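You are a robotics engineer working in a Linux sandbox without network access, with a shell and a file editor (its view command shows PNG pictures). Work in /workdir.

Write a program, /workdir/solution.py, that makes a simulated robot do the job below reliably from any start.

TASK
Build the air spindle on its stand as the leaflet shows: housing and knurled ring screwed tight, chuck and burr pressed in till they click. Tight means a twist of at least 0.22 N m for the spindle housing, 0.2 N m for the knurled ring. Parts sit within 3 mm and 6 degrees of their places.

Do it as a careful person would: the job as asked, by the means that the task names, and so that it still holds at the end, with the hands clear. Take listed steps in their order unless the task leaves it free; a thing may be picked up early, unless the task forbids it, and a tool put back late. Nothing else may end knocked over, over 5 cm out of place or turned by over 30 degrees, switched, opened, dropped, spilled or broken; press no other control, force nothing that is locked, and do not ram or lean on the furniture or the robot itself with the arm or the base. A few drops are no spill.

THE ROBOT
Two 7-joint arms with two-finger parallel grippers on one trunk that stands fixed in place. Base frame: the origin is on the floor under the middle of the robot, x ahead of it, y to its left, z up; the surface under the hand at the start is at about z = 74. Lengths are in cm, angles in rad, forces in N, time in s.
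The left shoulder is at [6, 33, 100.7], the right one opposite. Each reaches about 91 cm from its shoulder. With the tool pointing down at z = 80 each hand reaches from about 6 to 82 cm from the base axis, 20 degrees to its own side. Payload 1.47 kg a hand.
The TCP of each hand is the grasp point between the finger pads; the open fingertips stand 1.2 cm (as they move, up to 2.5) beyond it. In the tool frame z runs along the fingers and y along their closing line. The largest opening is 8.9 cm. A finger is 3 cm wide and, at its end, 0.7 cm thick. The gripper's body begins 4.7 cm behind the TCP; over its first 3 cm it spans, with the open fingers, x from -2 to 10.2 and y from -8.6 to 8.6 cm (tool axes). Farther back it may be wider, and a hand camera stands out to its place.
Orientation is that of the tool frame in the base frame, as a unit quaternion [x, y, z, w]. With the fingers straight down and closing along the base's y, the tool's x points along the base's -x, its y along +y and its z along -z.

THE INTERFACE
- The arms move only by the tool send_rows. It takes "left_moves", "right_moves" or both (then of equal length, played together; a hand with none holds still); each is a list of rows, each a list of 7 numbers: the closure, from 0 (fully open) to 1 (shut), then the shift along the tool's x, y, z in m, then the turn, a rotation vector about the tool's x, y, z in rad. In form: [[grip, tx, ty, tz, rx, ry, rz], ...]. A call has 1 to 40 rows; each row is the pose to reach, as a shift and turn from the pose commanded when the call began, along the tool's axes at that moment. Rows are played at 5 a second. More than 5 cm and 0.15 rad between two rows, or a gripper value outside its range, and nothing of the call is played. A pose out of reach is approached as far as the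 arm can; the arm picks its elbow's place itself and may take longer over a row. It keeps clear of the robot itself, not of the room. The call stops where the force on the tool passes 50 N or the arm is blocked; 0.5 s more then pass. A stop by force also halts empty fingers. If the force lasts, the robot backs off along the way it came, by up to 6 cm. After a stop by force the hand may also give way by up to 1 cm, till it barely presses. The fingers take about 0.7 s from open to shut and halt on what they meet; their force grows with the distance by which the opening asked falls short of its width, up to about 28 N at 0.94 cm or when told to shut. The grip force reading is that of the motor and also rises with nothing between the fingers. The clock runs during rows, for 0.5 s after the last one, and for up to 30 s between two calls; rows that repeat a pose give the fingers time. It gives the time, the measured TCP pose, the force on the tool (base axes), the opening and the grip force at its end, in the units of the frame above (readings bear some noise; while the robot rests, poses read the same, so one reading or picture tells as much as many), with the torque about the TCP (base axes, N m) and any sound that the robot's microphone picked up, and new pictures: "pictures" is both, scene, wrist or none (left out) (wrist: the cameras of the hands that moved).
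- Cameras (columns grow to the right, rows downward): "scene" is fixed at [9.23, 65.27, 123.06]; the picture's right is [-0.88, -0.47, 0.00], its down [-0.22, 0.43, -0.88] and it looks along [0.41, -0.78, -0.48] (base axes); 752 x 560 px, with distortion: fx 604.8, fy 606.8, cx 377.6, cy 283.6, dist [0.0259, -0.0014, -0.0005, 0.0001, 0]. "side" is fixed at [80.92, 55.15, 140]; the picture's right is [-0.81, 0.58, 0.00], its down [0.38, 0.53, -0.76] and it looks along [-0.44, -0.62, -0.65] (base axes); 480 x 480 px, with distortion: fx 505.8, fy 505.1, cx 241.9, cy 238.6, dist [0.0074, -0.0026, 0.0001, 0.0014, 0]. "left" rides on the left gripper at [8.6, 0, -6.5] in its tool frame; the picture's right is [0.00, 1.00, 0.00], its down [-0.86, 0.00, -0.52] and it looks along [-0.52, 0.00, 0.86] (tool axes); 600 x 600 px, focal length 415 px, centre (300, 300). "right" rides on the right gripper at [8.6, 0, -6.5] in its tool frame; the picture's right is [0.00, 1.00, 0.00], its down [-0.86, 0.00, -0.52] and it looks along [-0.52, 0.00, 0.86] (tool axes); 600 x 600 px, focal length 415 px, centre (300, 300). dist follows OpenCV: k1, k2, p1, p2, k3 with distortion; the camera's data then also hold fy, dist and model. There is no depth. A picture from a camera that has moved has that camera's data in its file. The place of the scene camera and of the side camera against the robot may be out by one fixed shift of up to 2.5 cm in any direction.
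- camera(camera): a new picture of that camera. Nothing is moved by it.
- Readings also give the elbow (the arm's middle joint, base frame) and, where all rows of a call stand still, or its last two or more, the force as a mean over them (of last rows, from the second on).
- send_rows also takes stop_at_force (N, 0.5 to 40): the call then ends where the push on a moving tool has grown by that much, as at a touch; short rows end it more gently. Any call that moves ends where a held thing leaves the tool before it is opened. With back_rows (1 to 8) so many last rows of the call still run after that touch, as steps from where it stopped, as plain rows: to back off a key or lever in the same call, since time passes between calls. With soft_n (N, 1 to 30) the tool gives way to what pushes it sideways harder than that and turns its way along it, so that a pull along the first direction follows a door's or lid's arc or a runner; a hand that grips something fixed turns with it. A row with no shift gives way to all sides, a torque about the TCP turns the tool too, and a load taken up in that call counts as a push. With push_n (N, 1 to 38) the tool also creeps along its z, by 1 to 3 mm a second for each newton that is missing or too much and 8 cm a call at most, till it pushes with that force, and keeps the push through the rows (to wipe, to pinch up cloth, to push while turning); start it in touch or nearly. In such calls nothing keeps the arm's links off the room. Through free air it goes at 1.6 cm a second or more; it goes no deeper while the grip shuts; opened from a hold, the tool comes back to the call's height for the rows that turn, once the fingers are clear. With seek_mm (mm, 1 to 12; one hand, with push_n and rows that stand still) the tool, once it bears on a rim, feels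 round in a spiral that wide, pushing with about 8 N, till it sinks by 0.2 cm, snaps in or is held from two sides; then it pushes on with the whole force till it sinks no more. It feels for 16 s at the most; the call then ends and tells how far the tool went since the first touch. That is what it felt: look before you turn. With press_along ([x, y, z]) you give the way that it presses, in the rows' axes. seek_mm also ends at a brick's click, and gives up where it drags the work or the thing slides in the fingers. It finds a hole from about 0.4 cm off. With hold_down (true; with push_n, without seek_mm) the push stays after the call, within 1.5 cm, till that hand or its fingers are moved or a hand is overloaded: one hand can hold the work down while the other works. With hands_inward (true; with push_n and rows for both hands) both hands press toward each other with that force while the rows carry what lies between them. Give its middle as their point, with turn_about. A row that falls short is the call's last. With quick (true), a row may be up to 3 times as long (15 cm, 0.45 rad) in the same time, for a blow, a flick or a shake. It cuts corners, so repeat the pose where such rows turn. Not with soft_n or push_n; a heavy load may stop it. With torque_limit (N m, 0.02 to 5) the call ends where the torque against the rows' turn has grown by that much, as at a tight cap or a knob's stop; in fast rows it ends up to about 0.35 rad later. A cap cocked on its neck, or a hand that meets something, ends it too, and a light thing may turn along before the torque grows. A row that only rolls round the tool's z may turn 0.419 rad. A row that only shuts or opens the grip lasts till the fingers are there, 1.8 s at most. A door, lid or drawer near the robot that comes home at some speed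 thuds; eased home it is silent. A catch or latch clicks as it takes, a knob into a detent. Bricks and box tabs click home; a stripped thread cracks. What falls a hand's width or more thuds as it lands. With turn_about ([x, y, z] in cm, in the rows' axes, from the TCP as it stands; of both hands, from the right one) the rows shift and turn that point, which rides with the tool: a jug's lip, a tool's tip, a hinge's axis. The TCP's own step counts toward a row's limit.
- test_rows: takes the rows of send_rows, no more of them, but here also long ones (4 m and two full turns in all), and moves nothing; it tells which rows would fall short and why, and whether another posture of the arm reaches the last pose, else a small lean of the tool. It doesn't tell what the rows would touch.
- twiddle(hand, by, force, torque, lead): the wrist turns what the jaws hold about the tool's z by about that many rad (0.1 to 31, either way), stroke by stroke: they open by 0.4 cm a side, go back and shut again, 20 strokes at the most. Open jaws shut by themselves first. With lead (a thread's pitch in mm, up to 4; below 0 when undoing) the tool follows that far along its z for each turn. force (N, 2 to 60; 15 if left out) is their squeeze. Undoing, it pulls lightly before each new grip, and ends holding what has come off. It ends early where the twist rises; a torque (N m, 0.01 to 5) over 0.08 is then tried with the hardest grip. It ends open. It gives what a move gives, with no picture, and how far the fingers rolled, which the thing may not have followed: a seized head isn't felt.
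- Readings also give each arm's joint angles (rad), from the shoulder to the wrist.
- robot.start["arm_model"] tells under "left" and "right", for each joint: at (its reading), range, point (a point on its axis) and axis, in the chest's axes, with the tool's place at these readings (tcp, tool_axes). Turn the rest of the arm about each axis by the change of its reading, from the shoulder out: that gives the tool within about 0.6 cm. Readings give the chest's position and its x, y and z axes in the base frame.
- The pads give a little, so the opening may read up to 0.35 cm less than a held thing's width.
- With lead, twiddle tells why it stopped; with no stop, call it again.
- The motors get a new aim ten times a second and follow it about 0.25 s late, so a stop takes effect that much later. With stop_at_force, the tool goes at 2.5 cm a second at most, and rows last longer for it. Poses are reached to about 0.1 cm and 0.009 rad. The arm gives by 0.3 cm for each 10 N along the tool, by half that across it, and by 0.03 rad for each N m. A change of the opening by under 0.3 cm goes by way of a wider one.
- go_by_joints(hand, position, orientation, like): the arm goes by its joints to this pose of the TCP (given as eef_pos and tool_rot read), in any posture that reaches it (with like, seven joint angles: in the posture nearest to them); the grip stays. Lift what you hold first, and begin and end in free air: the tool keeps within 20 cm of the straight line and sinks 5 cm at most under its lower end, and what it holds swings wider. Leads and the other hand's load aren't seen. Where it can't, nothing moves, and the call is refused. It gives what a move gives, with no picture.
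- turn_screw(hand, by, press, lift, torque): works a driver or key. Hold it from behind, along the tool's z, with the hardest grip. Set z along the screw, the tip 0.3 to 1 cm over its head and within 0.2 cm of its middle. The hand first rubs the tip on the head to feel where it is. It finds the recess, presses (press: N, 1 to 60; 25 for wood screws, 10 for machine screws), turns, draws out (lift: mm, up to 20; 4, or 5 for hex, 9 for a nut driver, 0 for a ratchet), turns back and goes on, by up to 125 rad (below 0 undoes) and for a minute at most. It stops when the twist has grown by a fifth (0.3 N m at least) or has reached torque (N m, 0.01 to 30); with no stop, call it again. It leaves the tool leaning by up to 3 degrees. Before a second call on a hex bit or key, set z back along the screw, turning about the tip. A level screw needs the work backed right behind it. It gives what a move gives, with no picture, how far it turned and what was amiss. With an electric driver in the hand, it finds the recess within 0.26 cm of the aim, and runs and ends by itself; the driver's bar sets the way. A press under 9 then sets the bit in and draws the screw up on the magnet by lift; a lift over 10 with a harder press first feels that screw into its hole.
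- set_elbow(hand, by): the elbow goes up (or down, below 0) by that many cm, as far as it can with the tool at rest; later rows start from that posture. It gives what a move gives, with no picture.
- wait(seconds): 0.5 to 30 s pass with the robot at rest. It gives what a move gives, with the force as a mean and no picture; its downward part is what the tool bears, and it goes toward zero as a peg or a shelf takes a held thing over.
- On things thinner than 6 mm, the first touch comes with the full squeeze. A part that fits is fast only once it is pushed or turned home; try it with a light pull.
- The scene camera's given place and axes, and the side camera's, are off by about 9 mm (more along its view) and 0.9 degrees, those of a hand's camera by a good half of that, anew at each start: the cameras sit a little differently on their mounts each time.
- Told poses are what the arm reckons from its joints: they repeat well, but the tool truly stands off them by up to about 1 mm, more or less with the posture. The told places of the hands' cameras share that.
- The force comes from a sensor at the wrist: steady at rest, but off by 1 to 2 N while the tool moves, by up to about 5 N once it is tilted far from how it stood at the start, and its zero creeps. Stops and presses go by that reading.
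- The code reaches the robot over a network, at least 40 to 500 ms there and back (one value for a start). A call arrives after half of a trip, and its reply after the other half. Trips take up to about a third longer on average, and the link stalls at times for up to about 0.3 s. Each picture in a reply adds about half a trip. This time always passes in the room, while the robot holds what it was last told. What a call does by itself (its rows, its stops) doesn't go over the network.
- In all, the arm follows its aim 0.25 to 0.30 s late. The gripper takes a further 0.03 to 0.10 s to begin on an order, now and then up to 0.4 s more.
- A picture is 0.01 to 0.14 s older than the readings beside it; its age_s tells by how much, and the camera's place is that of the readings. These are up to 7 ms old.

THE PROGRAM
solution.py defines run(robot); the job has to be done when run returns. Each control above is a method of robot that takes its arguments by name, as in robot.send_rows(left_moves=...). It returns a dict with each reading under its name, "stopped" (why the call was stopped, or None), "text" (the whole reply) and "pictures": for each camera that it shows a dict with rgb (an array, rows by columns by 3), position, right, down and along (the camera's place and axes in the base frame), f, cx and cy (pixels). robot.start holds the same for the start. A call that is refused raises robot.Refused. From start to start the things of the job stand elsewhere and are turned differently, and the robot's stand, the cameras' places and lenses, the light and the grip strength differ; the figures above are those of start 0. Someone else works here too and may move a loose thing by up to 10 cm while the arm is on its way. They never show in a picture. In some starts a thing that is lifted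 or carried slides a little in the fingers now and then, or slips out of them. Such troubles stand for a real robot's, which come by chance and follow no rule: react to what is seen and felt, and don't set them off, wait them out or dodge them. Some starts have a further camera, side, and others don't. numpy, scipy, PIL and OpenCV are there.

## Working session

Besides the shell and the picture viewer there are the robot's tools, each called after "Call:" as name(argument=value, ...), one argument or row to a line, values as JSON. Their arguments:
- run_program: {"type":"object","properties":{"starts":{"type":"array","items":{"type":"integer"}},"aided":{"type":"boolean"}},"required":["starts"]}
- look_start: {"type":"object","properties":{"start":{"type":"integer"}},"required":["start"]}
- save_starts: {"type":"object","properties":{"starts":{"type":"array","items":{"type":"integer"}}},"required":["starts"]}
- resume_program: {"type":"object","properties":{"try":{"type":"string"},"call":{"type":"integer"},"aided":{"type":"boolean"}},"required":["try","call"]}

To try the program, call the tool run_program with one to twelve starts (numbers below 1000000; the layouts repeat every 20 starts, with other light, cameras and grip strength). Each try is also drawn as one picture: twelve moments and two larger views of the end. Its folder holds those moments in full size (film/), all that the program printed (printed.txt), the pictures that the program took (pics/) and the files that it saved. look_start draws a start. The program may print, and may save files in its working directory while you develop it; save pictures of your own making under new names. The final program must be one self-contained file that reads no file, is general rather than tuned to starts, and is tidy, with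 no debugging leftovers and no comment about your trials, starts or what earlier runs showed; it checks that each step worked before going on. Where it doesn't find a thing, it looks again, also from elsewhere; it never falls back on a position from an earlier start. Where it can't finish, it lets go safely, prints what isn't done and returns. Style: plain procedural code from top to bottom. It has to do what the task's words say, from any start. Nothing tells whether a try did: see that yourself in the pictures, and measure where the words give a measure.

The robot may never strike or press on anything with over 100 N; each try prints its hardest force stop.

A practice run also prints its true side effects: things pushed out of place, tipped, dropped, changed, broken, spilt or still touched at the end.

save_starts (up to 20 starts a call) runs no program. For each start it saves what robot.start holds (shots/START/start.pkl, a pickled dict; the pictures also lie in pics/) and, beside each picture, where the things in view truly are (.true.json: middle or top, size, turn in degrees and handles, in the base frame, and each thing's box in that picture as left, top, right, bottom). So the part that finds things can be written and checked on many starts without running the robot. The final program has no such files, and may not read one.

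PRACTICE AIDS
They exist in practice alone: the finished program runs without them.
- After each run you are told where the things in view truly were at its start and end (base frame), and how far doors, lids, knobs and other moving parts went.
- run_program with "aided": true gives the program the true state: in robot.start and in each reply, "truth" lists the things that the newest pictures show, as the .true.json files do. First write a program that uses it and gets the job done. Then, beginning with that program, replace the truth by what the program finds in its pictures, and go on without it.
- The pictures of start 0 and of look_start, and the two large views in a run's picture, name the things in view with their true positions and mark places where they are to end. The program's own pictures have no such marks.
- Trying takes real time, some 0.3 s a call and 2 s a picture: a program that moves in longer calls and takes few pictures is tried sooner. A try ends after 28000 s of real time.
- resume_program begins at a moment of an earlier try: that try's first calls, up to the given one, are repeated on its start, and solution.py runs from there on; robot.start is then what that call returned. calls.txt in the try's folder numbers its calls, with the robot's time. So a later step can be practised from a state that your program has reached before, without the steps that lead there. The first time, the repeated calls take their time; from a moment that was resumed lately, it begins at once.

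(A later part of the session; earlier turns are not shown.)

```bash
cd /workdir; cat src/00_head.py src/10_parts.py src/20_edges.py src/30_shapes.py
```

```text
"""Build the air spindle on its stand as the leaflet shows. Lengths are in cm, forces in N.

The hand cameras are calibrated on their own fingers. Parts and fixtures are found by fitting their outlines
to the pictures. Each part is then picked, measured in the hand, set in by feel and checked in its place.
"""
import functools

import cv2
import numpy as np
from numpy.linalg import norm
from scipy.spatial.transform import Rotation

cv2.setNumThreads(1)

# ---------------------------------------------------------------- the robot

HANDS = {"left": 1, "right": -1}
OPEN_GAP = 8.88
MOUNT = np.array([[0, -0.856, -0.517, 8.6], [1, 0, 0, 0], [0, -0.517, 0.856, -6.4], [0, 0, 0, 1]])
DOWN = np.diag([-1.0, 1.0, -1.0])
WRIST_LENGTH, WRIST_OFFSET, ARM_REACH = 24.7, 7.6, 62.5
BENCH_Z = 74.0

# ---------------------------------------------------------------- the parts
# profile: the section of a round part as (radius, height), from the foot round the outside to the bore.

SHAPES = {
    "piston": dict(
        colour="brass", profile=[(0, 0.03), (0.44, 0.03), (0.45, 0.9), (0.45, 1.08), (0.44, 1.94), (0, 1.94)]),
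    "bronze plate": dict(
        colour="brass", profile=[(0, 0.03), (1.05, 0.03), (1.05, 1.42), (2.48, 1.42), (2.48, 2.26), (2.03, 2.26),
                                 (2.03, 2.69), (1.43, 2.69), (1.32, 2.56), (1.32, 1.88), (0, 1.88)]),
    "bearing": dict(
        colour="red", filled=0.2,
        profile=[(0.55, 0.03), (0.75, 0.01), (1.09, 0.01), (1.28, 0.05), (1.28, 0.75), (1.09, 0.79),
                                (0.75, 0.79), (0.55, 0.77)]),
    "rotor": dict(
        colour="steel", profile=[(0, 0.03), (0.47, 0.03), (0.47, 0.65), (1.7, 0.65), (1.7, 4.55), (0.47, 4.55),
                                 (0.47, 7.27), (0, 7.27)]),
    "liner": dict(
        colour="blue", profile=[(1.88, 0.3), (2.15, 0.3), (2.15, 0.02), (2.48, 0.04), (2.48, 4.56), (2.15, 4.58),
                                (2.15, 4.3), (1.88, 4.3)]),
    "vane": dict(
        colour="fibre", size=(1.0, 0.3, 3.8)),
    "red plate": dict(
        colour="red", profile=[(0.6, 0), (2.05, 0), (2.05, 0.3), (2.48, 0.3), (2.48, 1.07), (1.42, 1.08),
                               (1.33, 0.95), (1.33, 0.33), (0.6, 0.33)]),
    "housing": dict(
        colour="green", profile=[(2.6, 0), (2.98, 0.05), (2.98, 8.45), (2.82, 8.7), (2.55, 8.7), (2.55, 9.53),
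                                 (1.83, 9.55), (1.83, 8.53), (0.72, 8.53), (0.72, 8.0), (2.6, 8.0)]),
    "nose": dict(
        colour="olive", profile=[(0, 0.03), (1.75, 0.03), (1.75, 0.7), (1.2, 0.7), (1.2, 5.12), (1.01, 5.38),
                                 (0.4, 5.38), (0.4, 6.6), (0, 6.6)]),
    "bellows": dict(
        colour="black", profile=[(1.9, 0), (2.44, 0), (2.44, 0.26), (2.18, 0.26), (1.4, 2.34), (1.27, 2.39)]),
    "ring": dict(
        colour="steel", profile=[(2.6, 0.02), (2.94, 0.05), (2.94, 1.29), (2.17, 1.3), (2.17, 1.05), (2.6, 1.05)]),
    "chuck": dict(
        colour="black", profile=[(0.45, 0.02), (0.87, 0.03), (0.89, 2.92), (0.36, 2.92), (0.36, 1.5), (0.45, 1.5)]),
    "burr": dict(
        colour="black", profile=[(0, 0), (0.29, 0), (0.29, 3.0), (0.54, 3.0), (0.34, 3.98), (0, 4.69)]),
    "base": dict(
        colour="black", profile=[(0, 1.2), (3.66, 1.2), (3.66, 1.7), (3.0, 1.7), (3.0, 3.9), (2.5, 3.9),
                                 (2.5, 4.85), (1.1, 4.8), (1.1, 3.9), (0, 3.9)]),
    "fitting": dict(colour="brass", profile=[(0, 0), (0.65, 0), (0.6, 2.6), (0, 2.6)]),
    "stand": dict(colour="steel", size=(9.91, 12.33, 1.13)),
    "long rack": dict(colour="wood", size=(3.6, 15.6, 1.95)),
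    "short rack": dict(colour="wood", size=(4.85, 10.4, 2.15)),
    "leaflet": dict(colour="steel", size=(0.3, 42.0, 30.0)),
}
# How each part is taken: its width there, the height of the fingertips on it, how far it sits off the fingers'
# middle toward the camera, and by how much the fingers are asked to close beyond its width.
GRIPS = {
    "piston": (0.9, 1.15, 0.0, 1.0), "bronze plate": (5.0, 1.2, 0.0, 1.0), "bearing": (2.6, 0.3, 0.0, 1.0),
    "rotor": (3.4, 2.6, 0.0, 1.0), "liner": (5.0, 2.4, 0.0, 1.0), "vane": (0.3, 2.2, 1.05, 1.0),
    "red plate": (5.0, 0.38, 0.0, 1.0), "housing": (6.0, 5.6, 0.0, 1.0), "nose": (2.4, 2.8, 0.0, 1.0),
    "bellows": (4.2, 0.35, 0.0, 0.6), "ring": (5.9, 0.3, 0.0, 1.0), "chuck": (1.8, 1.0, 0.0, 1.0),
    "burr": (1.05, 2.4, 0.0, 1.0),
}
# The leaflet's steps: the part, the height of its foot above the bench once it is home, and the heights at
# which it meets a rim on the way there.
STEPS = [("piston", 3.7, (4.9,))] * 4 + [
    ("bronze plate", 4.28, (4.9,)), ("bearing", 6.16, (6.97,)), ("rotor", 6.32, (6.97,)),
    ("liner", 6.54, (10.87, 6.97))] + [("vane", 6.97, (11.1,))] * 4 + [
    ("red plate", 10.84, (13.6, 11.14)), ("bearing", 11.17, (13.6, 11.94)), ("housing", 3.9, (11.94, 6.54, 4.9)),
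    ("nose", 12.43, (13.6,)), ("bellows", 13.45, (15.5,)), ("ring", 12.6, (13.7,)), ("chuck", 17.8, (19.1,)),
    ("burr", 19.3, (20.75,))]
COUNTS = {"housing": 1, "liner": 1, "red plate": 1, "bronze plate": 1, "bellows": 1, "bearing": 2, "ring": 1,
          "rotor": 1, "nose": 1, "chuck": 1, "piston": 4, "vane": 4, "burr": 1}
PISTON_BORES = [(1.28, 1.28), (1.28, -1.28), (-1.28, 1.28), (-1.28, -1.28)]
RACK_SLOTS = {"vane": ("long rack", (-5.4, -1.8, 1.8, 5.4), 0.75), "burr": ("short rack", (-2.5, 2.5), 1.03)}

# Ranges of log(red / green), log(green / blue) and log(brightness), each less that of the bench.
COLOURS = {
    "bench": ((-0.05, 0.05), (-0.06, 0.06), (-0.8, 0.6)),
    "brass": ((0.08, 0.45), (0.42, 3), (-1.4, 2)),
    "red": ((0.33, 3), (-0.25, 0.16), (-1.4, 2)),
    "blue": ((-3, -0.06), (-3, -0.12), (-2.2, 2)),
    "green": ((-3, -0.12), (0.0, 3), (-2.2, 2)),
    "fibre": ((0.33, 1.0), (0.14, 0.9), (-1.5, 2)),
    "olive": ((-0.07, 0.07), (0.05, 0.35), (-1.2, 2)),
    "steel": ((-0.1, 0.08), (-0.35, -0.04), (-1.4, 2)),
    "black": ((-0.2, 0.22), (-0.5, 0.22), (-5, -0.85)),
    "wood": ((0.11, 0.33), (0.08, 0.5), (-1.5, 2)),
}

SURE, LIKELY = 0.4, 0.2
RAY_STEPS = np.geomspace(0.05, 12, 36).astype(np.float32)[:, None]

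# ---------------------------------------------------------------- what is known so far

readings, tool, closure, held = {}, {}, {hand: 0.0 for hand in HANDS}, {}
mount_error = {hand: np.zeros(6) for hand in HANDS}
bench_tint = {}
fixtures, loose, built = [], [], []


# ---------------------------------------------------------------- poses and cameras

def frame(rot=None, pos=(0, 0, 0)):
    """A pose as a 4 x 4 matrix."""
    pose = np.eye(4)
    if rot is not None:
        pose[:3, :3] = rot
    pose[:3, 3] = pos
    return pose


def turn(axis, degrees):
    return Rotation.from_euler(axis, degrees, degrees=True).as_matrix()


def nudge(six):
    """The pose of a shift (three numbers) and a rotation vector (three more)."""
    return frame(cv2.Rodrigues(np.asarray(six[3:6], float))[0], six[:3])


def inverse(pose):
    return frame(pose[:3, :3].T, -pose[:3, :3].T @ pose[:3, 3])


def apply(pose, points):
    return np.asarray(points, float) @ pose[:3, :3].T + pose[:3, 3]


def shifted(pose, x=0.0, y=0.0, z=0.0):
    return frame(pose[:3, :3], pose[:3, 3] + (x, y, z))


def rotvec(rot):
    return Rotation.from_matrix(rot[:3, :3]).as_rotvec()


def unit(vector):
    return np.asarray(vector, float) / np.maximum(norm(vector, axis=-1, keepdims=True), 1e-9)


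def wrap(degrees, period=360.0):
    return (degrees + period / 2) % period - period / 2


def pixels(view, points):
    """Where points given in the camera's frame fall in the picture."""
    return view["f"] * points[..., :2] / np.maximum(points[..., 2:], 0.5) + view["centre"]


def camera_of(view):
    return view["tool"] @ MOUNT @ nudge(mount_error[view["hand"]])


def project(view, points):
    return pixels(view, apply(inverse(camera_of(view)), points))


def on_level(view, uv, z):
    """The points at height z that are seen at the pixels uv."""
    camera = camera_of(view)
    flat = (np.asarray(uv, float) - view["centre"]) / view["f"]
    rays = np.concatenate([flat, np.ones_like(flat[..., :1])], -1) @ camera[:3, :3].T
    return camera[:3, 3] + rays * (z - camera[2, 3]) / np.minimum(rays[..., 2:], -0.05)


def sample(image, uv, smooth=True):
    """The image's values at an array of pixels; zero outside it."""
    grid = np.asarray(uv, np.float32)
    flat = grid if grid.ndim == 3 else grid.reshape(1, -1, 2)
    if flat.size == 0:
        return np.zeros(grid.shape[:-1] + image.shape[2:], image.dtype)
    values = cv2.remap(image, flat, None, cv2.INTER_LINEAR if smooth else cv2.INTER_NEAREST)
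    return values.reshape(grid.shape[:-1] + image.shape[2:])


# ---------------------------------------------------------------- fitting outlines to pictures
# An outline is an array with a point and its tangent in each row.

def circle(radius, z, x=0.0, y=0.0, step=0.12):
    angle = np.linspace(0, 2 * np.pi, int(np.clip(2 * np.pi * radius / step, 20, 96)), endpoint=False)
    cos, sin = np.cos(angle), np.sin(angle)
    return np.stack([x + radius * cos, y + radius * sin, z + 0 * cos, -sin, cos, 0 * cos], 1)


def line(start, end, step=0.12):
    start, end = np.asarray(start, float), np.asarray(end, float)
    count = int(np.clip(norm(end - start) / step, 1, 60))
    share = (np.arange(count)[:, None] + 0.5) / count
    return np.hstack([start + share * (end - start), np.tile(unit(end - start), (count, 1))])


def rectangle(half_x, half_y, z, step=0.2):
    corners = [(half_x, half_y, z), (-half_x, half_y, z), (-half_x, -half_y, z), (half_x, -half_y, z)]
    return np.vstack([line(corners[k - 1], corners[k], step) for k in range(4)])


def edges_across(view, uv, normals, reach):
    """Offsets and strengths of the three strongest edges along each normal, within reach pixels."""
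    steps = np.arange(-np.ceil(reach) - 2, np.ceil(reach) + 2.1, 1.0)
    along = normals[:, ::-1] * (1, -1)
    colour = sum(sample(view["image"], (uv + k * along)[:, None] + steps[:, None] * normals[:, None])
                 for k in (-1.0, 0.0, 1.0)) / 3
    slope = norm(colour[:, 2:] - colour[:, :-2], axis=2)
    before, middle, after = slope[:, :-2], slope[:, 1:-1], slope[:, 2:]
    strength = np.where((middle >= before) & (middle > after), middle, 0.0)
    offset = steps[2:-2] + np.clip(0.5 * (after - before) / np.maximum(2 * middle - before - after, 1e-6), -0.5, 0.5)
    best = np.argsort(-strength, axis=1)[:, :3]
    return np.take_along_axis(offset, best, 1), np.take_along_axis(strength, best, 1)


def trace(sight, values):
    """The outline's points that the picture can show: in the object's frame, as pixels, and their normals."""
    view, outline, place, mask = sight
    pose = place(values)
    points = outline(inverse(pose)[:3, 3])
    uv = pixels(view, apply(pose, points[:, :3]))
    normals = unit(pixels(view, apply(pose, points[:, :3] + 0.01 * points[:, 3:])) - uv)[:, ::-1] * (1, -1)
    shown = sample(mask, uv, False) > 0
    return points[shown, :3], uv[shown], normals[shown]


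def fit(sights, values, spread, reaches):
    """Adjust the values till the outlines lie on the pictures' edges.

    A sight is (view, outline, place, mask): outline(eye) gives what is visible from a point of the object's
    frame, place(values) the object's pose in the camera's frame, and mask the pixels that may be used.
    Gives the values and, for each sight, the share of its outline that met an edge.
    """
    prior = np.array(values, float)
    values, spread = prior.copy(), np.asarray(spread, float)
    shares = np.zeros(len(sights))
    for reach in reaches:
        slopes, offsets, strengths, owners = [], [], [], []
        for number, sight in enumerate(sights):
            view, _, place, _ = sight
            points, uv, normals = trace(sight, values)
            if len(points) < 8:
                continue
            moved = [pixels(view, apply(place(values + step), points)) for step in 1e-4 * np.eye(len(values))]
            slopes.append(((np.array(moved) - uv) * normals).sum(2).T / 1e-4)
            offset, strength = edges_across(view, uv, normals, reach)
            offsets.append(offset)
            strengths.append(strength / view["edge_floor"])
            owners.append(np.full(len(points), number))
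        if not slopes:
            return values, np.zeros(len(sights))
        slopes, offsets, strengths, owners = map(np.concatenate, (slopes, offsets, strengths, owners))
        trust = np.where(strengths > 1, strengths / (strengths + 3), 0.0)
        change, rows = np.zeros(len(values)), np.arange(len(slopes))
        for width in np.geomspace(reach * 0.8, max(0.25 * reach, 0.6), 5):
            misses = offsets - (slopes @ change)[:, None]
            weights = trust / (1 + (misses / width) ** 2) ** 2
            choice = weights.argmax(1)
            weight = weights[rows, choice] / (2 * width) ** 2
            change = np.linalg.solve(slopes.T @ (weight[:, None] * slopes) + np.diag(spread ** -2),
                                     slopes.T @ (weight * offsets[rows, choice]) + (prior - values) / spread ** 2)
        values += change
        met = ((np.abs(offsets - (slopes @ change)[:, None]) < 1.0) & (strengths > 1)).any(1)
        shares = np.bincount(owners, met, len(sights)) / np.maximum(np.bincount(owners, None, len(sights)), 1)
    return values, shares


# ---------------------------------------------------------------- shapes of things
# A thing is a dict with its kind and its pose. The origin lies in the middle of its foot, with z upward.

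def box_corners(low, high):
    return np.array([(x, y, z) for x in (low[0], high[0]) for y in (low[1], high[1]) for z in (low[2], high[2])], float)


def bounds(kind):
    shape = SHAPES[kind]
    if "size" in shape:
        x, y, z = shape["size"]
        return np.array([-x / 2, -y / 2, 0]), np.array([x / 2, y / 2, z])
    radius, top = np.max(shape["profile"], axis=0)
    return np.array([-radius, -radius, 0]), np.array([radius, radius, top])


def length_of(kind):
    return bounds(kind)[1][2]


def radius_of(kind):
    return bounds(kind)[1][0]


def middle_of(thing):
    return apply(thing["pose"], (0, 0, length_of(thing["kind"]) / 2))


@functools.cache
def section_of(kind):
    """The section of a round part, drawn at 100 pixels a centimetre and a little too thin."""
    image = np.zeros((1100, 400), np.uint8)
    cv2.fillPoly(image, [np.int32(np.array(SHAPES[kind]["profile"]) * 100 + (0, 50))], 1)
    return cv2.erode(image, np.ones((5, 5), np.uint8))


def inside(kind, points):
    if "size" in SHAPES[kind]:
        low, high = bounds(kind)
        return ((points > low + 0.005) & (points < high - 0.005)).all(-1)
    place = np.stack([np.hypot(points[..., 0], points[..., 1]) * 100, points[..., 2] * 100 + 50], -1)
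    return sample(section_of(kind), place, False) > 0


def hidden(kind, points, eye):
    """Which of the points the thing hides from the eye, all in the thing's frame."""
    rays = unit(eye - points).astype(np.float32)
    return inside(kind, points.astype(np.float32)[:, None] + rays[:, None] * RAY_STEPS).any(1)


@functools.cache
def rims_of(kind, step):
    shape = SHAPES[kind]
    if "profile" in shape:
        return np.vstack([circle(radius, z, step=step) for radius, z in shape["profile"] if radius > 0])
    corners = box_corners(*bounds(kind))
    return np.vstack([line(corners[a], corners[b], step) for a in range(8) for b in range(a)
                      if a ^ b in (1, 2, 4)])


def outline_of(kind, eye, step=0.12):
    """The rims and flanks of a thing that show from a point of its own frame."""
    pieces = [rims_of(kind, step)]
    profile = SHAPES[kind].get("profile", [])
    bearing, distance = np.arctan2(eye[1], eye[0]), max(np.hypot(eye[0], eye[1]), 1e-6)
    for (r0, z0), (r1, z1) in zip(profile, profile[1:]):
        cosine = (r0 + (r1 - r0) / (z1 - z0) * (eye[2] - z0)) / distance if z1 - z0 > 0.15 else 1.0
        if abs(cosine) < 1:
            for angle in (bearing + np.arccos(cosine), bearing - np.arccos(cosine)):
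                cos, sin = np.cos(angle), np.sin(angle)
                pieces.append(line((r0 * cos, r0 * sin, z0), (r1 * cos, r1 * sin, z1), step))
    points = np.vstack(pieces)
    return points[~hidden(kind, points[:, :3], eye)]


@functools.cache
def skin_of(kind, step):
    """Points all over the thing's surface."""
    shape = SHAPES[kind]
    if "size" in shape:
        low, high = bounds(kind)
        grid = np.stack(np.meshgrid(*[np.linspace(a, b, int(np.ceil((b - a) / step)) + 1)
                                      for a, b in zip(low, high)]), -1).reshape(-1, 3)
        return grid[~inside(kind, grid)]
    corners = np.array(shape["profile"], float)
    rings = [point for a, b in zip(corners, np.roll(corners, -1, 0)) if a[0] + b[0] > 0
             for point in np.linspace(a, b, int(np.ceil(norm(b - a) / step)), endpoint=False)]
    return np.vstack([circle(radius, z, step=step)[:, :3] for radius, z in rings])


def lumps_of(kind):
    """Convex lumps, as clouds of points, that together cover the thing."""
    profile = SHAPES[kind].get("profile")
    if profile is None:
        return [box_corners(*bounds(kind))]
    return [np.vstack([circle(*a, step=0.5), circle(*b, step=0.5)])[:, :3]
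            for a, b in zip(profile, profile[1:]) if b[1] - a[1] > 0.15]


def shadow(view, lumps, margin=0):
    """The pixels covered by convex lumps that are given in the base frame."""
    mask = np.zeros(view["image"].shape[:2], np.uint8)
    for lump in lumps:
        hull = cv2.convexHull(np.int32(np.clip(project(view, lump), -3000, 3000) * 8))
        cv2.fillConvexPoly(mask, hull, 1, shift=3)
        if margin:
            cv2.polylines(mask, [hull], True, 1, 2 * margin, shift=3)
    return mask


def shadow_of(view, things, margin=0):
    return shadow(view, [apply(thing["pose"], lump) for thing in things for lump in lumps_of(thing["kind"])], margin)


def tip_reach(gap):
    """How far the fingertips stand beyond the TCP: the fingers swing on parallel links."""
    return np.sqrt(5.5 ** 2 - (gap / 2 - 0.9) ** 2) - 3.0


def finger_outline(gap):
    """The straight edges of both fingers that stand against the background in the hand's own camera."""
    edges = [((1.55, 0.27, -0.115), (1.55, 0.62, -0.115), 0.025), ((1.15, 0.011, -0.097), (-1.15, 0.011, -0.097), 0.09),
             ((-1.414, 0.011, -0.45), (-1.414, 0.011, -2.9), 0.1), ((1.649, 0.69, -0.4), (1.649, 0.69, -1.4), 0.07),
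             ((0.845, 1.39, -1.6), (0.845, 1.39, -3.2), 0.09)]
    one = np.vstack([line(*edge) for edge in edges]) + (0, gap / 2, tip_reach(gap), 0, 0, 0)
    return np.vstack([one, one * (1, -1, 1, 1, -1, 1)])


def finger_lumps(gap):
    half, tip = gap / 2, tip_reach(gap)
    joint = box_corners((-1.6, half + 0.2, tip - 5.2), (1.6, half + 1.75, tip - 3.5))
    lumps = [box_corners((-1.45, half, tip - 3.9), (1.45, half + 0.2, tip - 0.1)),
             box_corners((-1.6, half + 0.2, tip - 3.9), (1.6, half + 0.7, tip)),
             box_corners((-0.9, half + 0.7, tip - 3.9), (0.9, half + 1.4, tip - 1.1)),
             np.vstack([joint, box_corners((-1.6, half + 2.6, -8.0), (1.6, half + 4.9, -6.4))])]
    return lumps + [lump * (1, -1, 1) for lump in lumps]
```

```bash
cd /workdir; cat src/40_find.py src/50_move.py
```

```text
# ---------------------------------------------------------------- finding things

def make_view(hand, picture, gap):
    """A hand camera's picture with what is drawn from it: edges, their directions and colours."""
    axes = Rotation.from_matrix(np.array([picture["right"], picture["down"], picture["along"]]).T).as_matrix()
    image = cv2.GaussianBlur(np.asarray(picture["rgb"], np.float32), (0, 0), 0.7)
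    view = dict(hand=hand, gap=gap, image=image, f=picture["f"], centre=np.array([picture["cx"], picture["cy"]]) - 0.5,
                tool=frame(axes, picture["position"]) @ inverse(MOUNT))
    dx, dy = cv2.Sobel(image, -1, 1, 0, scale=0.25), cv2.Sobel(image, -1, 0, 1, scale=0.25)
    xx, yy, xy = (cv2.transform(product, np.ones((1, 3))) for product in (dx * dx, dy * dy, dx * dy))
    view["edge_floor"] = 3.0 + 2.2 * np.sqrt(np.median((xx + yy)[::5, ::5]))
    grain = np.dstack([xx - yy, 2 * xy]) / (xx + yy + np.float32(2 * view["edge_floor"] ** 2))[..., None]
    view["grain"] = cv2.GaussianBlur(grain, (0, 0), 1.6)[::2, ::2].copy()
    view["whole"] = np.pad(np.ones(np.subtract(image.shape[:2], 8), np.uint8), 4)
    mask_fingers(view)

    logs = np.log(cv2.GaussianBlur(image, (0, 0), 0.7) + 8)
    tint = cv2.transform(logs, np.array([[1, -1, 0], [0, 1, -1], [0.5, 0.3, 0.2]]))
    plain = tint[::4, ::4][((xx + yy < view["edge_floor"] ** 2) & (view["free"] > 0))[::4, ::4]]
    usual = bench_tint.get(hand, np.median(plain, axis=0))
    alike = plain[(np.abs(plain - usual) < (0.06, 0.07, 0.7)).all(1)]
    view["bench"] = np.median(alike, axis=0) if len(alike) > 500 else usual
    view["colours"] = np.zeros(image.shape[:2], np.uint16)
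    for bit, ranges in enumerate(COLOURS.values()):
        low, high = np.array(ranges, float).T + view["bench"]
        view["colours"] |= (cv2.inRange(tint, low, high) > 0).astype(np.uint16) << bit
    return view


def mask_fingers(view):
    view["free"] = view["whole"] & ~shadow(view, [apply(view["tool"], lump) for lump in finger_lumps(view["gap"])], 3)


def coloured(view, colour):
    return (view["colours"] >> list(COLOURS).index(colour)).astype(np.uint8) & view["free"]


def calibrate(hand, views):
    """Find how the hand's camera sits on its mount from where it sees the fingers."""
    def place(values):
        return inverse(MOUNT @ nudge(values))

    sights = [(view, lambda eye, gap=view["gap"]: finger_outline(gap), place, view["whole"]) for view in views]
    shifts = np.mgrid[-1.8:1.81:0.15, -1.8:1.81:0.15, -2.6:2.61:0.2].reshape(3, -1).T
    contrast = 0
    for sight in sights[-2:]:
        points, _, normals = (array[::4] for array in trace(sight, np.zeros(6)))
        uv = pixels(sight[0], apply(inverse(MOUNT), points) - shifts[:, None])
        grey = np.minimum(sight[0]["image"].mean(2), 70)
        contrast = contrast + np.abs(sample(grey, uv + 4 * normals) - sample(grey, uv - 4 * normals)).mean(1)
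    mount_error[hand], shares = fit(sights, [*shifts[contrast.argmax()], 0, 0, 0], [1, 1, 1, 0.02, 0.02, 0.02],
                                    (8, 5, 3, 2, 2))
    for view in views:
        mask_fingers(view)
    return shares.max() > 0.7


def in_the_way(thing, eye, others):
    """Those of the others that may hide some of the thing from the eye."""
    middle, found = middle_of(thing), []
    for other in others:
        if other is not thing and other["kind"] != "leaflet":
            ray = apply(inverse(other["pose"]), middle + np.linspace(0, 15, 16)[:, None] * unit(eye - middle))
            low, high = bounds(other["kind"])
            size = max(radius_of(thing["kind"]), length_of(thing["kind"]) / 2)
            if norm(ray - np.clip(ray, low, high), axis=1).min() < size:
                found.append(other)
    return found


def seen_outline(thing, eye, others, step):
    """The thing's outline in the base frame, less what the others hide."""
    pose = thing["pose"]
    local = outline_of(thing["kind"], apply(inverse(pose), eye), step)
    points = np.hstack([apply(pose, local[:, :3]), local[:, 3:] @ pose[:3, :3].T])
    for other in in_the_way(thing, eye, others):
        back = inverse(other["pose"])
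        points = points[~hidden(other["kind"], apply(back, points[:, :3]), apply(back, eye))]
    return points


def spacing(view, thing):
    return 0.12 if norm(camera_of(view)[:3, 3] - middle_of(thing)) < 24 or radius_of(thing["kind"]) < 1 else 0.3


def refine(thing, views, spread, reaches=(5, 3, 2), others=None):
    """The thing moved onto the pictures' edges, with the share of its outline that met one.

    spread tells how far it may shift along the base's axes, and turn about them through its middle.
    """
    others = fixtures + loose + built if others is None else others
    others = [other for other in others if other is not thing]
    pivot = frame(pos=middle_of(thing))
    sights = []
    for view in views:
        camera = camera_of(view)
        outline = seen_outline(thing, camera[:3, 3], others, spacing(view, thing)) - (*pivot[:3, 3], 0, 0, 0)
        sights.append((view, lambda eye, outline=outline: outline,
                       lambda values, base=inverse(camera) @ pivot: base @ nudge(values), view["free"]))
    values, shares = fit(sights, np.zeros(6), np.maximum(spread, 1e-5), reaches)
    return dict(thing, pose=pivot @ nudge(values) @ inverse(pivot) @ thing["pose"], share=shares.mean())


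def sweep(thing, views, shifts, others=()):
    """The thing at that one of the shifts where its outline runs best along the pictures' edges."""
    total = np.zeros(len(shifts))
    for view in views:
        points = seen_outline(thing, camera_of(view)[:3, 3], others, spacing(view, thing))
        points = points[::len(points) // 120 + 1]
        if len(points):
            nx, ny = unit(project(view, points[:, :3] + 0.01 * points[:, 3:]) - project(view, points[:, :3])).T
            uv = project(view, points[:, :3] + shifts[:, None])
            along = (sample(view["grain"], uv / 2) * np.stack([ny * ny - nx * nx, -2 * nx * ny], 1)).sum(2)
            total += (along * sample(view["free"], uv, False)).mean(1) / len(views)
    return dict(thing, pose=shifted(thing["pose"], *shifts[total.argmax()]), score=total.max())


def grid(reach, step, heights=(0.0,)):
    side = np.arange(-reach, reach + step / 2, step)
    return np.stack(np.meshgrid(side, side, heights), -1).reshape(-1, 3)


def colour_match(thing, views):
    """From 0 to 1: how well the thing's colour fills its place in the pictures and ends there."""
    matches = []
    for view in views:
        body, colour = shadow_of(view, [thing]), coloured(view, SHAPES[thing["kind"]]["colour"])
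        around = shadow_of(view, [thing], 6) & ~shadow_of(view, [thing], 3) & view["free"]
        filled = cv2.countNonZero(body & colour) / max(cv2.countNonZero(body & view["free"]), 1)
        spilt = cv2.countNonZero(around & colour) / max(cv2.countNonZero(around), 1)
        matches.append(min(1.0, filled / SHAPES[thing["kind"]].get("filled", 0.6)) * (1 - spilt))
    return np.mean(matches)


def views_of(point, views, count=2):
    """The views that show the point best."""
    around = np.asarray(point) + grid(1.5, 1.5)
    usable = [view for view in views if sample(view["free"], project(view, around), False).all()]

    def badness(view):
        eye = camera_of(view)[:3, 3]
        tall = [thing for thing in loose + built if length_of(thing["kind"]) > 4 and norm(middle_of(thing) - point) > 3]
        covered = sum(hidden(thing["kind"], apply(inverse(thing["pose"]), around),
                             apply(inverse(thing["pose"]), eye)).mean() for thing in tall)
        return norm(eye - point) + 100 * covered

    usable.sort(key=badness)
    return [view for view in usable[:count] if badness(view) < badness(usable[0]) + 30]


@functools.cache
def resting_poses(kind):
    """The poses in which the thing can rest on the bench, its middle over the origin; the upright ones first."""
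    middle = np.array([0, 0, length_of(kind) / 2])
    if "size" in SHAPES[kind]:
        leans = [np.eye(3)] + [turn("x", 90)] * (kind in COUNTS)
        rots = [turn("z", yaw) @ lean for lean in leans for yaw in range(0, 180, 10)]
    else:
        half = np.array(SHAPES[kind]["profile"], np.float32) - (0, middle[2])
        hull = cv2.convexHull(np.float32(np.vstack([half, half * (-1, 1)])))[:, 0]
        rots = [np.eye(3)]
        for a, b in zip(hull, np.roll(hull, -1, 0)):
            foot = a + (b - a) * -(a @ (b - a)) / ((b - a) @ (b - a))
            tilt = np.degrees(np.arctan2(foot[0], -foot[1]))
            if norm(b - a) > 1.4 and (foot - a) @ (b - foot) > 0 and (tilt > 5 or tilt < -175):
                rots += [turn("z", yaw) @ turn("y", tilt) for yaw in range(0, 360 if abs(tilt) < 175 else 1, 15)]
    skin = skin_of(kind, 0.3) - middle
    return [frame(rot, (0, 0, -(skin @ rot[2]).min()) - rot @ middle) for rot in rots]


def upright(thing):
    return thing["pose"][2, 2] > 0.97


def spots_of(kind, views):
    """Places on the bench where the pictures show a patch of the kind's colour that nothing known explains."""
    colour, spots = SHAPES[kind]["colour"], []
    known = [thing for thing in fixtures + loose + built
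             if SHAPES[thing["kind"]]["colour"] == colour or thing["kind"] == "leaflet"]
    for view in views:
        _, labels, stats, _ = cv2.connectedComponentsWithStats(cv2.erode(coloured(view, "bench"), np.ones((5, 5))))
        bench = np.zeros_like(view["free"])
        if len(stats) > 1:
            widest = np.uint8(labels == 1 + stats[1:, cv2.CC_STAT_AREA].argmax())
            cv2.fillConvexPoly(bench, cv2.convexHull(cv2.findNonZero(widest)), 1)
        mask = coloured(view, colour) & bench & ~shadow_of(view, known + built, 3)
        mask = cv2.morphologyEx(mask, cv2.MORPH_OPEN, np.ones((2, 2), np.uint8))
        mask = cv2.morphologyEx(mask, cv2.MORPH_CLOSE, np.ones((7, 7), np.uint8))
        _, _, stats, centres = cv2.connectedComponentsWithStats(mask)
        scale = (camera_of(view)[2, 3] - BENCH_Z) / view["f"]
        sides = np.sort(np.subtract(*bounds(kind)[::-1]))
        for area, centre in zip(stats[1:, cv2.CC_STAT_AREA] * scale ** 2, centres[1:]):
            if 0.08 * sides[0] * sides[2] < area < 8 * sides[1] * sides[2]:
                spot = on_level(view, centre, BENCH_Z + min(length_of(kind) / 2, radius_of(kind) * 1.5))
                spots.append((abs(np.log(area / (0.7 * sides[1] * sides[2]))), spot))
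    apart = []
    for _, spot in sorted(spots, key=lambda entry: entry[0]):
        if all(norm(spot - other) > 0.8 for other in apart):
            apart.append(spot)
    return apart[:8 + 3 * COUNTS.get(kind, 2)]


def judged(thing, views, spread, reaches=(4, 2)):
    thing = refine(thing, views, spread, reaches)
    return dict(thing, score=thing["share"] * colour_match(thing, views))


def best_at(kind, spot, poses, views, reach=None):
    """The likeliest of the poses for a thing of this kind near the spot."""
    size = max(radius_of(kind), length_of(kind) / 2)
    perched = kind in COUNTS and radius_of(kind) < 1.5
    shifts = grid(reach or min(0.6 + 0.6 * size, 2.4), 0.2, (0, 0.6, 1.2, 1.9) if perched and len(poses) == 1 else (0,))
    tries = [sweep(dict(kind=kind, pose=shifted(pose, spot[0], spot[1], BENCH_Z)), views, shifts) for pose in poses]
    tries.sort(key=lambda thing: -thing["score"])
    spread = (1, 1, 0.3 if perched or kind not in COUNTS else 0.03, 0, 0, 0.2 * (len(poses) > 1))
    return max((judged(thing, views, spread) for thing in tries[:3]), key=lambda thing: thing["score"])


def overlaps(thing, other):
    if thing["kind"] == other["kind"] and norm(middle_of(thing) - middle_of(other)) < 1.9 * radius_of(thing["kind"]):
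        return True
    points = apply(inverse(other["pose"]) @ thing["pose"], skin_of(thing["kind"], 0.5))
    return inside(other["kind"], points).mean() > (0.6 if "rack" in other["kind"] else 0.15)


def find(kind, count, views, known):
    """Add up to count things of this kind from the pictures to the known list, upright ones before fallen ones."""
    def accept(candidates, least):
        for thing in sorted(candidates, key=lambda thing: -thing["score"]):
            if len(found) < count and thing["score"] > least \
                    and not any(overlaps(thing, other) for other in fixtures + loose + built):
                found.append(thing)
                known.append(thing)

    found, candidates = [], []
    if kind in RACK_SLOTS:
        rack, slots, height = RACK_SLOTS[kind]
        for pose in [thing["pose"] @ frame(pos=(0, y, 0)) for thing in fixtures if thing["kind"] == rack for y in slots]:
            thing = dict(kind=kind, pose=frame(pose[:3, :3], (*pose[:2, 3], BENCH_Z + height)))
            if near := views_of(middle_of(thing), views):
                candidates.append(judged(thing, near, (0.1, 0.1, 0, 0, 0, 0)))
        accept(candidates, SURE)
    for standing in (True, False):
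        poses = [pose for pose in resting_poses(kind) if (pose[2, 2] > 0.99) == standing]
        if poses and len(found) < count and (standing or kind in COUNTS):
            for spot in spots_of(kind, views):
                if near := views_of(spot, views):
                    candidates.append(best_at(kind, spot, poses, near))
            accept(candidates, SURE)
    accept(candidates, LIKELY)
    return found


def find_leaflet(views, stand):
    """The leaflet leans back behind the stand: find where the bench's colour ends round its border."""
    rim = np.vstack([line((0, -21, 0), (0, 21, 0), 1.0), line((0, 21, 0), (0, 21, 12), 1.0),
                     line((0, -21, 12), (0, -21, 0), 1.0)])
    inward = np.cross((1, 0, 0), rim[:, 3:]) * 0.6
    maps = [np.float32(2.0 * coloured(view, "bench") - view["free"]) for view in views]
    best = (-np.inf, 0, stand[:3, 3] + (20, 0, 0.2))
    for yaws, shifts in ((np.arange(-30, 31, 4), grid(16, 0.8) * (0.5, 1, 1)), (np.arange(-3, 3.1, 0.5), grid(1, 0.2))):
        _, middle_yaw, middle = best
        for yaw in middle_yaw + yaws:
            pose, total = frame(turn("z", yaw) @ turn("y", 30), middle), 0
            for view, bench in zip(views, maps):
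                outer, inner = (sample(bench, project(view, apply(pose, rim[:, :3] + side * inward) + shifts[:, None]))
                                for side in (-1, 1))
                total = total + (np.maximum(outer, 0) * np.maximum(-inner, 0)).sum(1)
            if total.max() > best[0]:
                best = (total.max(), yaw, middle + shifts[total.argmax()])
    return dict(kind="leaflet", pose=frame(turn("z", best[1]) @ turn("y", 30), best[2]), score=best[0] / len(rim))


# ---------------------------------------------------------------- moving the arms

class Trouble(Exception):
    """A step did not go as it should."""


def note(reply):
    readings.update({name: value for name, value in reply.items() if name != "pictures"})
    for hand in HANDS:
        tool[hand] = frame(Rotation.from_quat(reply[hand + "_tool_rot"]).as_matrix(), reply[hand + "_eef_pos"])
    return reply


def gap_of(hand):
    return readings[hand + "_finger_gap"]


def pointing(yaw, lean=0.0):
    """The tool's axes: fingers down and the camera toward the robot, leant toward the camera, then turned."""
    return turn("z", yaw) @ turn("y", -lean) @ DOWN


def yaw_of(pose):
    return np.degrees(np.arctan2(-pose[0, 1], pose[1, 1]))


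def to_wrist(hand, pose):
    return pose[:3, 3] - WRIST_LENGTH * pose[:3, 2] - (6, 33 * HANDS[hand], 100.7)


def arm_heading(hand, pose):
    x, y, _ = to_wrist(hand, pose)
    return np.degrees(np.arctan2(y, x))


def roll_of(hand, pose):
    """Roughly the last joint's angle, in degrees from one end of its range."""
    return (yaw_of(pose) - arm_heading(hand, pose)) % 360


def stretch(hand, pose):
    x, y, z = to_wrist(hand, pose)
    return np.hypot(np.hypot(x, y) - WRIST_OFFSET, z)


def reachable(hand, pose):
    return 12 < stretch(hand, pose) < ARM_REACH and 20 < roll_of(hand, pose) < 340


def between(start, end, share):
    swing = Rotation.from_rotvec(share * rotvec(inverse(start) @ end)).as_matrix()
    return frame(start[:3, :3] @ swing, start[:3, 3] + share * (end[:3, 3] - start[:3, 3]))


def steps_to(start, end, step=4.5):
    count = int(max(norm(end[:3, 3] - start[:3, 3]) / step, norm(rotvec(inverse(start) @ end)) / 0.145)) + 1
    return [between(start, end, (k + 1) / count) for k in range(count)]


def rows_of(hand, poses):
    relative = [inverse(tool[hand]) @ pose for pose in poses]
    return [[float(closure[hand]), *(pose[:3, 3] / 100).tolist(), *rotvec(pose).tolist()] for pose in relative]


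def play(robot, hand, poses, **options):
    """Lead the tool through the poses, one a row. Tells why the arm stopped, or None."""
    for first in range(0, len(poses), 40):
        if first:
            tool[hand] = poses[first - 1]
        reply = note(robot.send_rows(**{hand + "_moves": rows_of(hand, poses[first:first + 40])}, **options))
        if reply["stopped"]:
            return reply["stopped"]
    return None


def move(robot, hand, pose, step=4.5, **options):
    return play(robot, hand, steps_to(tool[hand], pose, step), **options)


def set_gap(robot, hand, gap):
    closure[hand] = np.clip(1 - gap / OPEN_GAP, 0, 1)
    note(robot.send_rows(**{hand + "_moves": [[float(closure[hand])] + [0.0] * 6]}))
    return gap_of(hand)


def stay(robot, hand, rows, **options):
    return note(robot.send_rows(**{hand + "_moves": [[float(closure[hand])] + [0.0] * 6] * rows}, **options))


def look(robot, hand):
    view = make_view(hand, robot.camera(camera=hand)["pictures"][hand], gap_of(hand))
    tool[hand] = view["tool"]
    return view


def hand_boxes(gap):
    """The hand as boxes in the tool's frame with y taken without sign: finger, links, body, camera, wrist."""
    half, tip = gap / 2, tip_reach(gap)
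    return np.array([
        [(-1.6, half, tip - 4), (1.6, half + 0.7, tip)], [(-0.9, half, tip - 4), (0.9, half + 1.4, tip - 1.1)],
        [(-1.6, half, -5), (1.6, half + 2.2, tip - 3.5)], [(-1.7, half, -9), (1.7, half + 3.4, tip - 5.2)],
        [(-1.7, 0, -9.5), (1.7, half + 5, -4.7)], [(-3, 0, -17), (3, 5.4, -4.7)], [(3, 0, -13), (10.3, 1.8, -4.6)],
        [(-6.2, 0, -13), (0, 3, -8.4)], [(-4.6, 0, -31), (4.6, 4.6, -11)]])


def distance_to(boxes, points):
    outside = np.maximum(np.maximum(boxes[:, :1] - points, points - boxes[:, 1:]), 0)
    return np.sqrt((outside * outside).sum(2).min(1, initial=400.0))


def clearance(pose, gap, points, load=None):
    """How near the hand and what it holds come to the points. The hand's bulk is given more room than its fingers."""
    local = apply(inverse(pose), points)
    local = local[(np.hypot(local[:, 0], local[:, 1]) < 13) & (local[:, 2] < 15)]
    folded = np.float32(local[local[:, 2] < 5])
    folded[:, 1] = np.abs(folded[:, 1])
    nearest = (distance_to(np.float32(hand_boxes(gap)), folded) - (0, 0, 0.1, 0.3, 0.3, 0.3, 0.5, 0.5, 1)).min()
    if load:
        inner = apply(inverse(load["grip"]), local)
        nearest = min(nearest, distance_to(np.array([bounds(load["kind"])]), inner)[0])
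    return nearest


def obstacles(near, radius=22.0, without=()):
    """Points on everything known within the radius of a place."""
    things = [thing for thing in fixtures + loose + built if not any(thing is other for other in without)]
    points = np.vstack([apply(thing["pose"], skin_of(thing["kind"], 1.0 if thing["kind"] == "leaflet" else 0.45))
                        for thing in things] + [np.zeros((0, 3))])
    return points[norm(points[:, :2] - near[:2], axis=1) < radius]


def lowest_of(pose, gap, load=None):
    """The height of the lowest point of the fingers, and that of the rest of the hand or of what it holds."""
    lows = [apply(pose, box_corners(low * (1, 0, 1) - high * (0, 1, 0), high))[:, 2].min() for low, high in hand_boxes(gap)]
    if load:
        lows.append(apply(pose @ load["grip"], skin_of(load["kind"], 0.45))[:, 2].min())
    return min(lows[:3]), min(lows[3:])


def swing(hand, start, end):
    """Poses from start to end that turn the hand the way its last joint allows."""
    joint = np.degrees(readings[hand + "_joint angles"][6]) * HANDS[hand] + 180
    roll = joint + wrap(roll_of(hand, start) - joint)
    yaw = roll_of(hand, end) - roll + wrap(arm_heading(hand, end) - arm_heading(hand, start))
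    unturned = frame(turn("z", -yaw) @ end[:3, :3], end[:3, 3])
    angle = np.hypot(np.radians(yaw), norm(rotvec(inverse(start) @ unturned)))
    count = int(max(norm(end[:3, 3] - start[:3, 3]) / 4.5, angle / 0.14)) + 1
    poses = [between(start, unturned, (k + 1) / count) for k in range(count)]
    return [frame(turn("z", yaw * (k + 1) / count) @ pose[:3, :3], pose[:3, 3]) for k, pose in enumerate(poses)]


def travel(robot, hand, goal, gap=None):
    """Go up, across just above all that is in the way, and down to the goal. An empty hand may change its gap."""
    start, load = tool[hand], held.get(hand)
    points = obstacles((start[:3, 3] + goal[:3, 3]) / 2, norm(start[:2, 3] - goal[:2, 3]) / 2 + 20)[::3]
    width = max(gap_of(hand), gap or 0)
    height = max(start[2, 3], goal[2, 3])
    across = swing(hand, shifted(start, z=height - start[2, 3]), shifted(goal, z=height - goal[2, 3]))
    solid = load or dict(kind="ring", grip=np.eye(4))
    lift = 0.0
    for before, after in zip([shifted(start, z=height - start[2, 3])] + across, across):
        for pose in (between(before, after, 0.5), after):
            while lift < 30 and (min(clearance(shifted(pose, z=lift), width, points, solid),
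                                     min(lowest_of(pose, width, load)) + lift - BENCH_Z) < 1.0):
                lift += 0.5
    across = [shifted(pose, z=lift) for pose in across]
    rise = steps_to(start, shifted(start, z=height + lift - start[2, 3]), 3.0)
    fall = steps_to(across[-1], goal, 3.0)
    if gap is not None and gap > gap_of(hand) + 0.3 and height + lift > start[2, 3] + 0.5:
        check(play(robot, hand, rise))
        tool[hand], rise = rise[-1], []
    if gap is not None:
        closure[hand] = np.clip(1 - gap / OPEN_GAP, 0, 1)
    check(play(robot, hand, rise + rise[-1:] + across + across[-1:] + fall + fall[-1:]))
    if norm(tool[hand][:3, 3] - goal[:3, 3]) > 0.8 or norm(rotvec(inverse(tool[hand]) @ goal)) > 0.06:
        raise Trouble("the arm fell short of its goal")


def check(stopped):
    if stopped:
        raise Trouble(stopped)


def park(robot, hand):
    """Take the hand to its own side, out of the other's way."""
    side = HANDS[hand]
    if norm(tool[hand][:3, 3] - (36, 46 * side, 102)) > 2:
        roll = np.clip(roll_of(hand, tool[hand]), 60, 300)
        travel(robot, hand, frame(pointing(roll + 23 * side), (36, 46 * side, 102)))


def other_hand(hand):
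    return "left" if hand == "right" else "right"
```

```bash
cd /workdir; cat src/60_survey.py dbg.py off.py t10.py lst.py mont.py; tail -20 solution.py
```

```text
# ---------------------------------------------------------------- looking over the bench

def look_down_on(robot, hand, x, y, height):
    """A picture from straight above a place."""
    axes = pointing(90 * HANDS[hand], -31)
    travel(robot, hand, frame(axes, (x, y, BENCH_Z + height) - axes @ MOUNT[:3, 3]), OPEN_GAP)
    return look(robot, hand)


def overview(robot, middle, offset=0.0):
    """Pictures of the whole bench round its middle, by both hands."""
    views = []
    for hand, side in HANDS.items():
        park(robot, other_hand(hand))
        for x, y in ((-10, 29), (8, 27), (0, 6)):
            views.append(look_down_on(robot, hand, min(middle[0] + x + offset, 68), middle[1] + side * (y + offset), 38))
    return views


def find_fixtures(views):
    fixtures.clear()
    if not (find("base", 1, views, fixtures) and find("stand", 1, views, fixtures)):
        return False
    stand = frame(turn("z", wrap(yaw_of(fixtures[1]["pose"]), 180)), (*fixtures[1]["pose"][:2, 3], BENCH_Z))
    fixtures[0]["pose"] = fixtures[1]["pose"] = stand
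    fixtures.append(dict(kind="fitting", pose=stand @ frame(turn("y", 90), (3.0, 0, 2.7))))
    find("long rack", 2, views, fixtures)
    find("short rack", 1, views, fixtures)
    fixtures.append(find_leaflet(views, stand))
    return True


def survey(robot):
    """Calibrate the cameras and find the fixtures and all parts."""
    first = [make_view(hand, robot.start["pictures"][hand], gap_of(hand)) for hand in HANDS]
    for view in first:
        calibrate(view["hand"], [view])
    middle = (52, 0)
    if find("base", 1, first, fixtures):
        middle = fixtures.pop()["pose"][:2, 3]
    views = overview(robot, middle)
    for hand in HANDS:
        own = [view for view in first + views if view["hand"] == hand]
        calibrate(hand, own)
        bench_tint[hand] = np.median([view["bench"] for view in own], axis=0)
    find_fixtures(views)
    for kind, count in COUNTS.items():
        find(kind, count, views + first, loose)



# ---- DEBUG
import pickle as _pk, time as _tm, os as _os
LOG=[]
def dbg(*a):
    with open('dbg.txt','a') as f: print('%6.1f'%readings.get('time_s',0),*a,file=f)
np.set_printoptions(precision=2,suppress=True,linewidth=200)
def state(): return dict(mount_error=mount_error,bench_tint=bench_tint,fixtures=fixtures,loose=loose,built=built,closure=closure,held=held)
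class Spy:
    def __init__(s,r): s.r=r; s.start=r.start; s.Refused=r.Refused; s.n=0
    def __getattr__(s,k):
        def f(**kw):
            rep=getattr(s.r,k)(**kw); s.n+=1
            if k=='camera':
                p=dict(rep['pictures'][kw['camera']]); p['rgb']=cv2.imencode('.png',p['rgb'])[1]
                _os.makedirs('st',exist_ok=True); _pk.dump((kw['camera'],readings.get(kw['camera']+'_finger_gap'),p,state(),rep.get('truth')),open('st/%d.pkl'%s.n,'wb')); dbg('   #%d pic'%s.n)
            else:
                h=kw.get('hand') or ('left' if 'left_moves' in kw else 'right')
                ex=[l for l in rep['text'].split('\n') if not l.startswith(('left','right','chest','time_s'))]
                dbg('   #%d'%s.n,k[:7],h[0],len(kw.get(h+'_moves',[])),{a:b for a,b in kw.items() if 'moves' not in a and a!='hand'} or '',rep.get(h+'_eef_pos'),'F',rep.get(h+'_force'),'Tz',rep.get(h+'_wrist_torque',[0,0,0])[2],'gap',rep.get(h+'_finger_gap'),' | '.join(ex).replace('the force on the tool changed by as much as was asked; the commanded pose now lies on the row\'s line, as far along as the tool got','TOUCH'))
            return rep
        return f
def snap(robot,tag):
    _os.makedirs('st',exist_ok=True); _pk.dump(state(),open('st/state_%s.pkl'%tag,'wb')); dbg('SNAP',tag,'call',robot.n,'cpu %.0f'%_tm.process_time())
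def restore(f):
    for k,v in _pk.load(open(f,'rb')).items():
        g=globals()[k]; g.clear(); (g.update if isinstance(g,dict) else g.extend)(v)
import glob,pickle,time,sys,json
from mont import mont
for f in sorted(glob.glob('/workdir/src/[0-8]*.py')): exec(compile(open(f).read(),f,'exec'))
np.set_printoptions(precision=2,suppress=True,linewidth=180)
N={'float piston':'piston','bronze end plate':'bronze plate','red end plate':'red plate','ball bearing':'bearing','slotted rotor':'rotor','motor liner':'liner','spindle nose':'nose','rubber bellows':'bellows','fibre vane':'vane'}
def overlay(v,things,scale=1,crop=None,size=None,others=None):
    im=np.clip(v['image'][...,::-1],0,255).astype(np.uint8); lo=np.zeros(2)
    if crop is not None:
        uv=project(v,apply(things[0]['pose'],box_corners(*bounds(things[0]['kind'])))); c=(uv.min(0)+uv.max(0))/2; r=int((uv.max(0)-uv.min(0)).max()/2+crop); lo=(c-r).astype(int)
        im=cv2.getRectSubPix(im,(2*r+1,2*r+1),tuple(float(x) for x in lo+r))
    if size: scale=size/im.shape[0]
    im=cv2.resize(im,None,fx=scale,fy=scale,interpolation=cv2.INTER_CUBIC)
    for i,t in enumerate(things):
        uv=project(v,seen_outline(t,camera_of(v)[:3,3],things if others is None else others,0.12)[:,:3]); uv=uv[sample(v['free'],uv,False)>0]
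        for u in (uv-lo+.5)*scale-.5: cv2.circle(im,tuple(int(c*16) for c in u),8,(0,255,0) if i==0 or crop is None else (255,255,0),-1,cv2.LINE_AA,4)
    return im
from off import *
for s in map(int,sys.argv[1:]):
    T,st,L=pickle.load(open(f'runs/005_start{s}/log.pkl','rb')); t0=time.time()
    fixtures.clear(); loose.clear(); bench_tint.clear()
    V=[make_view(h,p,g) for tag,h,g,p in L if tag=='survey']
    for h in HANDS: calibrate(h,[make_view(h,p,g) for tag,hh,g,p in L if tag=='start' and hh==h]+[v for v in V if v['hand']==h])
    for k,n in (('base',1),('stand',1),('long rack',2),('short rack',1)): find(k,n,V,fixtures)
    fixtures.append(find_leaflet(V,fixtures[0]['pose'])); t1=time.time()
    for k,n in COUNTS.items(): find(k,n,V,loose)
    print(s,'time %.1f %.1f'%(t1-t0,time.time()-t1),len(loose))
    for t in fixtures+loose:
        e=min([norm(middle_of(t)-x['centre']) for x in T if N[x['name']]==t['kind']] or [-1])
        print(f"{t['kind']}:{t['score']:.2f}/{t.get('share',0):.2f}",'' if 0<=e<.25 else f"{middle_of(t).round(1)} e={e:.2f}",'' if upright(t) else 'TILT',end='; ')
    print()
mont([overlay(v,fixtures+loose) for v in V],3,'v/a.png')
import json,glob
def truth(s):
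    T={}
    for f in glob.glob(f'shots/{s}/pics/*.true.json'):
        for t in json.load(open(f))['things']:
            t.pop('box',None)
            T[(t['name'],tuple(t.get('centre',t.get('top',()))))]=t
    return T
if __name__=='__main__':
  for s in range(20):
    T=truth(s)
    if s<2:
      print('start',s)
      for k in sorted(T): print('  ',T[k])
    else:
      print(s,[(k[0].split()[-1][:4],k[1],T[k].get('tilt')) for k in sorted(T) if T[k].get('tilt',0)>0], len(T), min(t['foot_top_z'][0] for t in T.values() if t.get('tilt',1)==0))
import cv2,sys,numpy as np
def mont(files,cols,out,scale=1.0):
    ims=[cv2.imread(f) if isinstance(f,str) else f for f in files]
    ims=[cv2.resize(i,None,fx=scale,fy=scale,interpolation=cv2.INTER_AREA if scale<1 else cv2.INTER_CUBIC) for i in ims]
    h=max(i.shape[0] for i in ims); w=max(i.shape[1] for i in ims)
    rows=(len(ims)+cols-1)//cols
    M=np.zeros((rows*h,cols*w,3),np.uint8)
    for k,i in enumerate(ims):
        M[(k//cols)*h:(k//cols)*h+i.shape[0],(k%cols)*w:(k%cols)*w+i.shape[1]]=i
    cv2.imwrite(out,M)
if __name__=='__main__':
    mont(sys.argv[4:],int(sys.argv[2]),sys.argv[1],float(sys.argv[3]))
            rep=getattr(s.r,k)(**kw); s.n+=1
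            if k=='camera':
                p=dict(rep['pictures'][kw['camera']]); p['rgb']=cv2.imencode('.png',p['rgb'])[1]
                _os.makedirs('st',exist_ok=True); _pk.dump((kw['camera'],readings.get(kw['camera']+'_finger_gap'),p,state(),rep.get('truth')),open('st/%d.pkl'%s.n,'wb')); dbg('   #%d pic'%s.n)
            else:
                h=kw.get('hand') or ('left' if 'left_moves' in kw else 'right')
                ex=[l for l in rep['text'].split('\n') if not l.startswith(('left','right','chest','time_s'))]
                dbg('   #%d'%s.n,k[:7],h[0],len(kw.get(h+'_moves',[])),{a:b for a,b in kw.items() if 'moves' not in a and a!='hand'} or '',rep.get(h+'_eef_pos'),'F',rep.get(h+'_force'),'Tz',rep.get(h+'_wrist_torque',[0,0,0])[2],'gap',rep.get(h+'_finger_gap'),' | '.join(ex).replace('the force on the tool changed by as much as was asked; the commanded pose now lies on the row\'s line, as far along as the tool got','TOUCH'))
            return rep
        return f
def snap(robot,tag):
    _os.makedirs('st',exist_ok=True); _pk.dump(state(),open('st/state_%s.pkl'%tag,'wb')); dbg('SNAP',tag,'call',robot.n,'cpu %.0f'%_tm.process_time())
def restore(f):
    for k,v in _pk.load(open(f,'rb')).items():
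        g=globals()[k]; g.clear(); (g.update if isinstance(g,dict) else g.extend)(v)
def run(robot):
    robot=Spy(robot); note(robot.start); _pk.dump({k:v for k,v in robot.start.items() if k!='pictures'},open('start.pkl','wb'))
    survey(robot); snap(robot,'survey')
    print(len(fixtures),len(loose),[t['kind'] for t in loose if not upright(t)])
    dbg(robot.test_rows(right_moves=[[0,0,0,-.05,0,0,0],[0,0,0,-.9,0,0,0]]))
```

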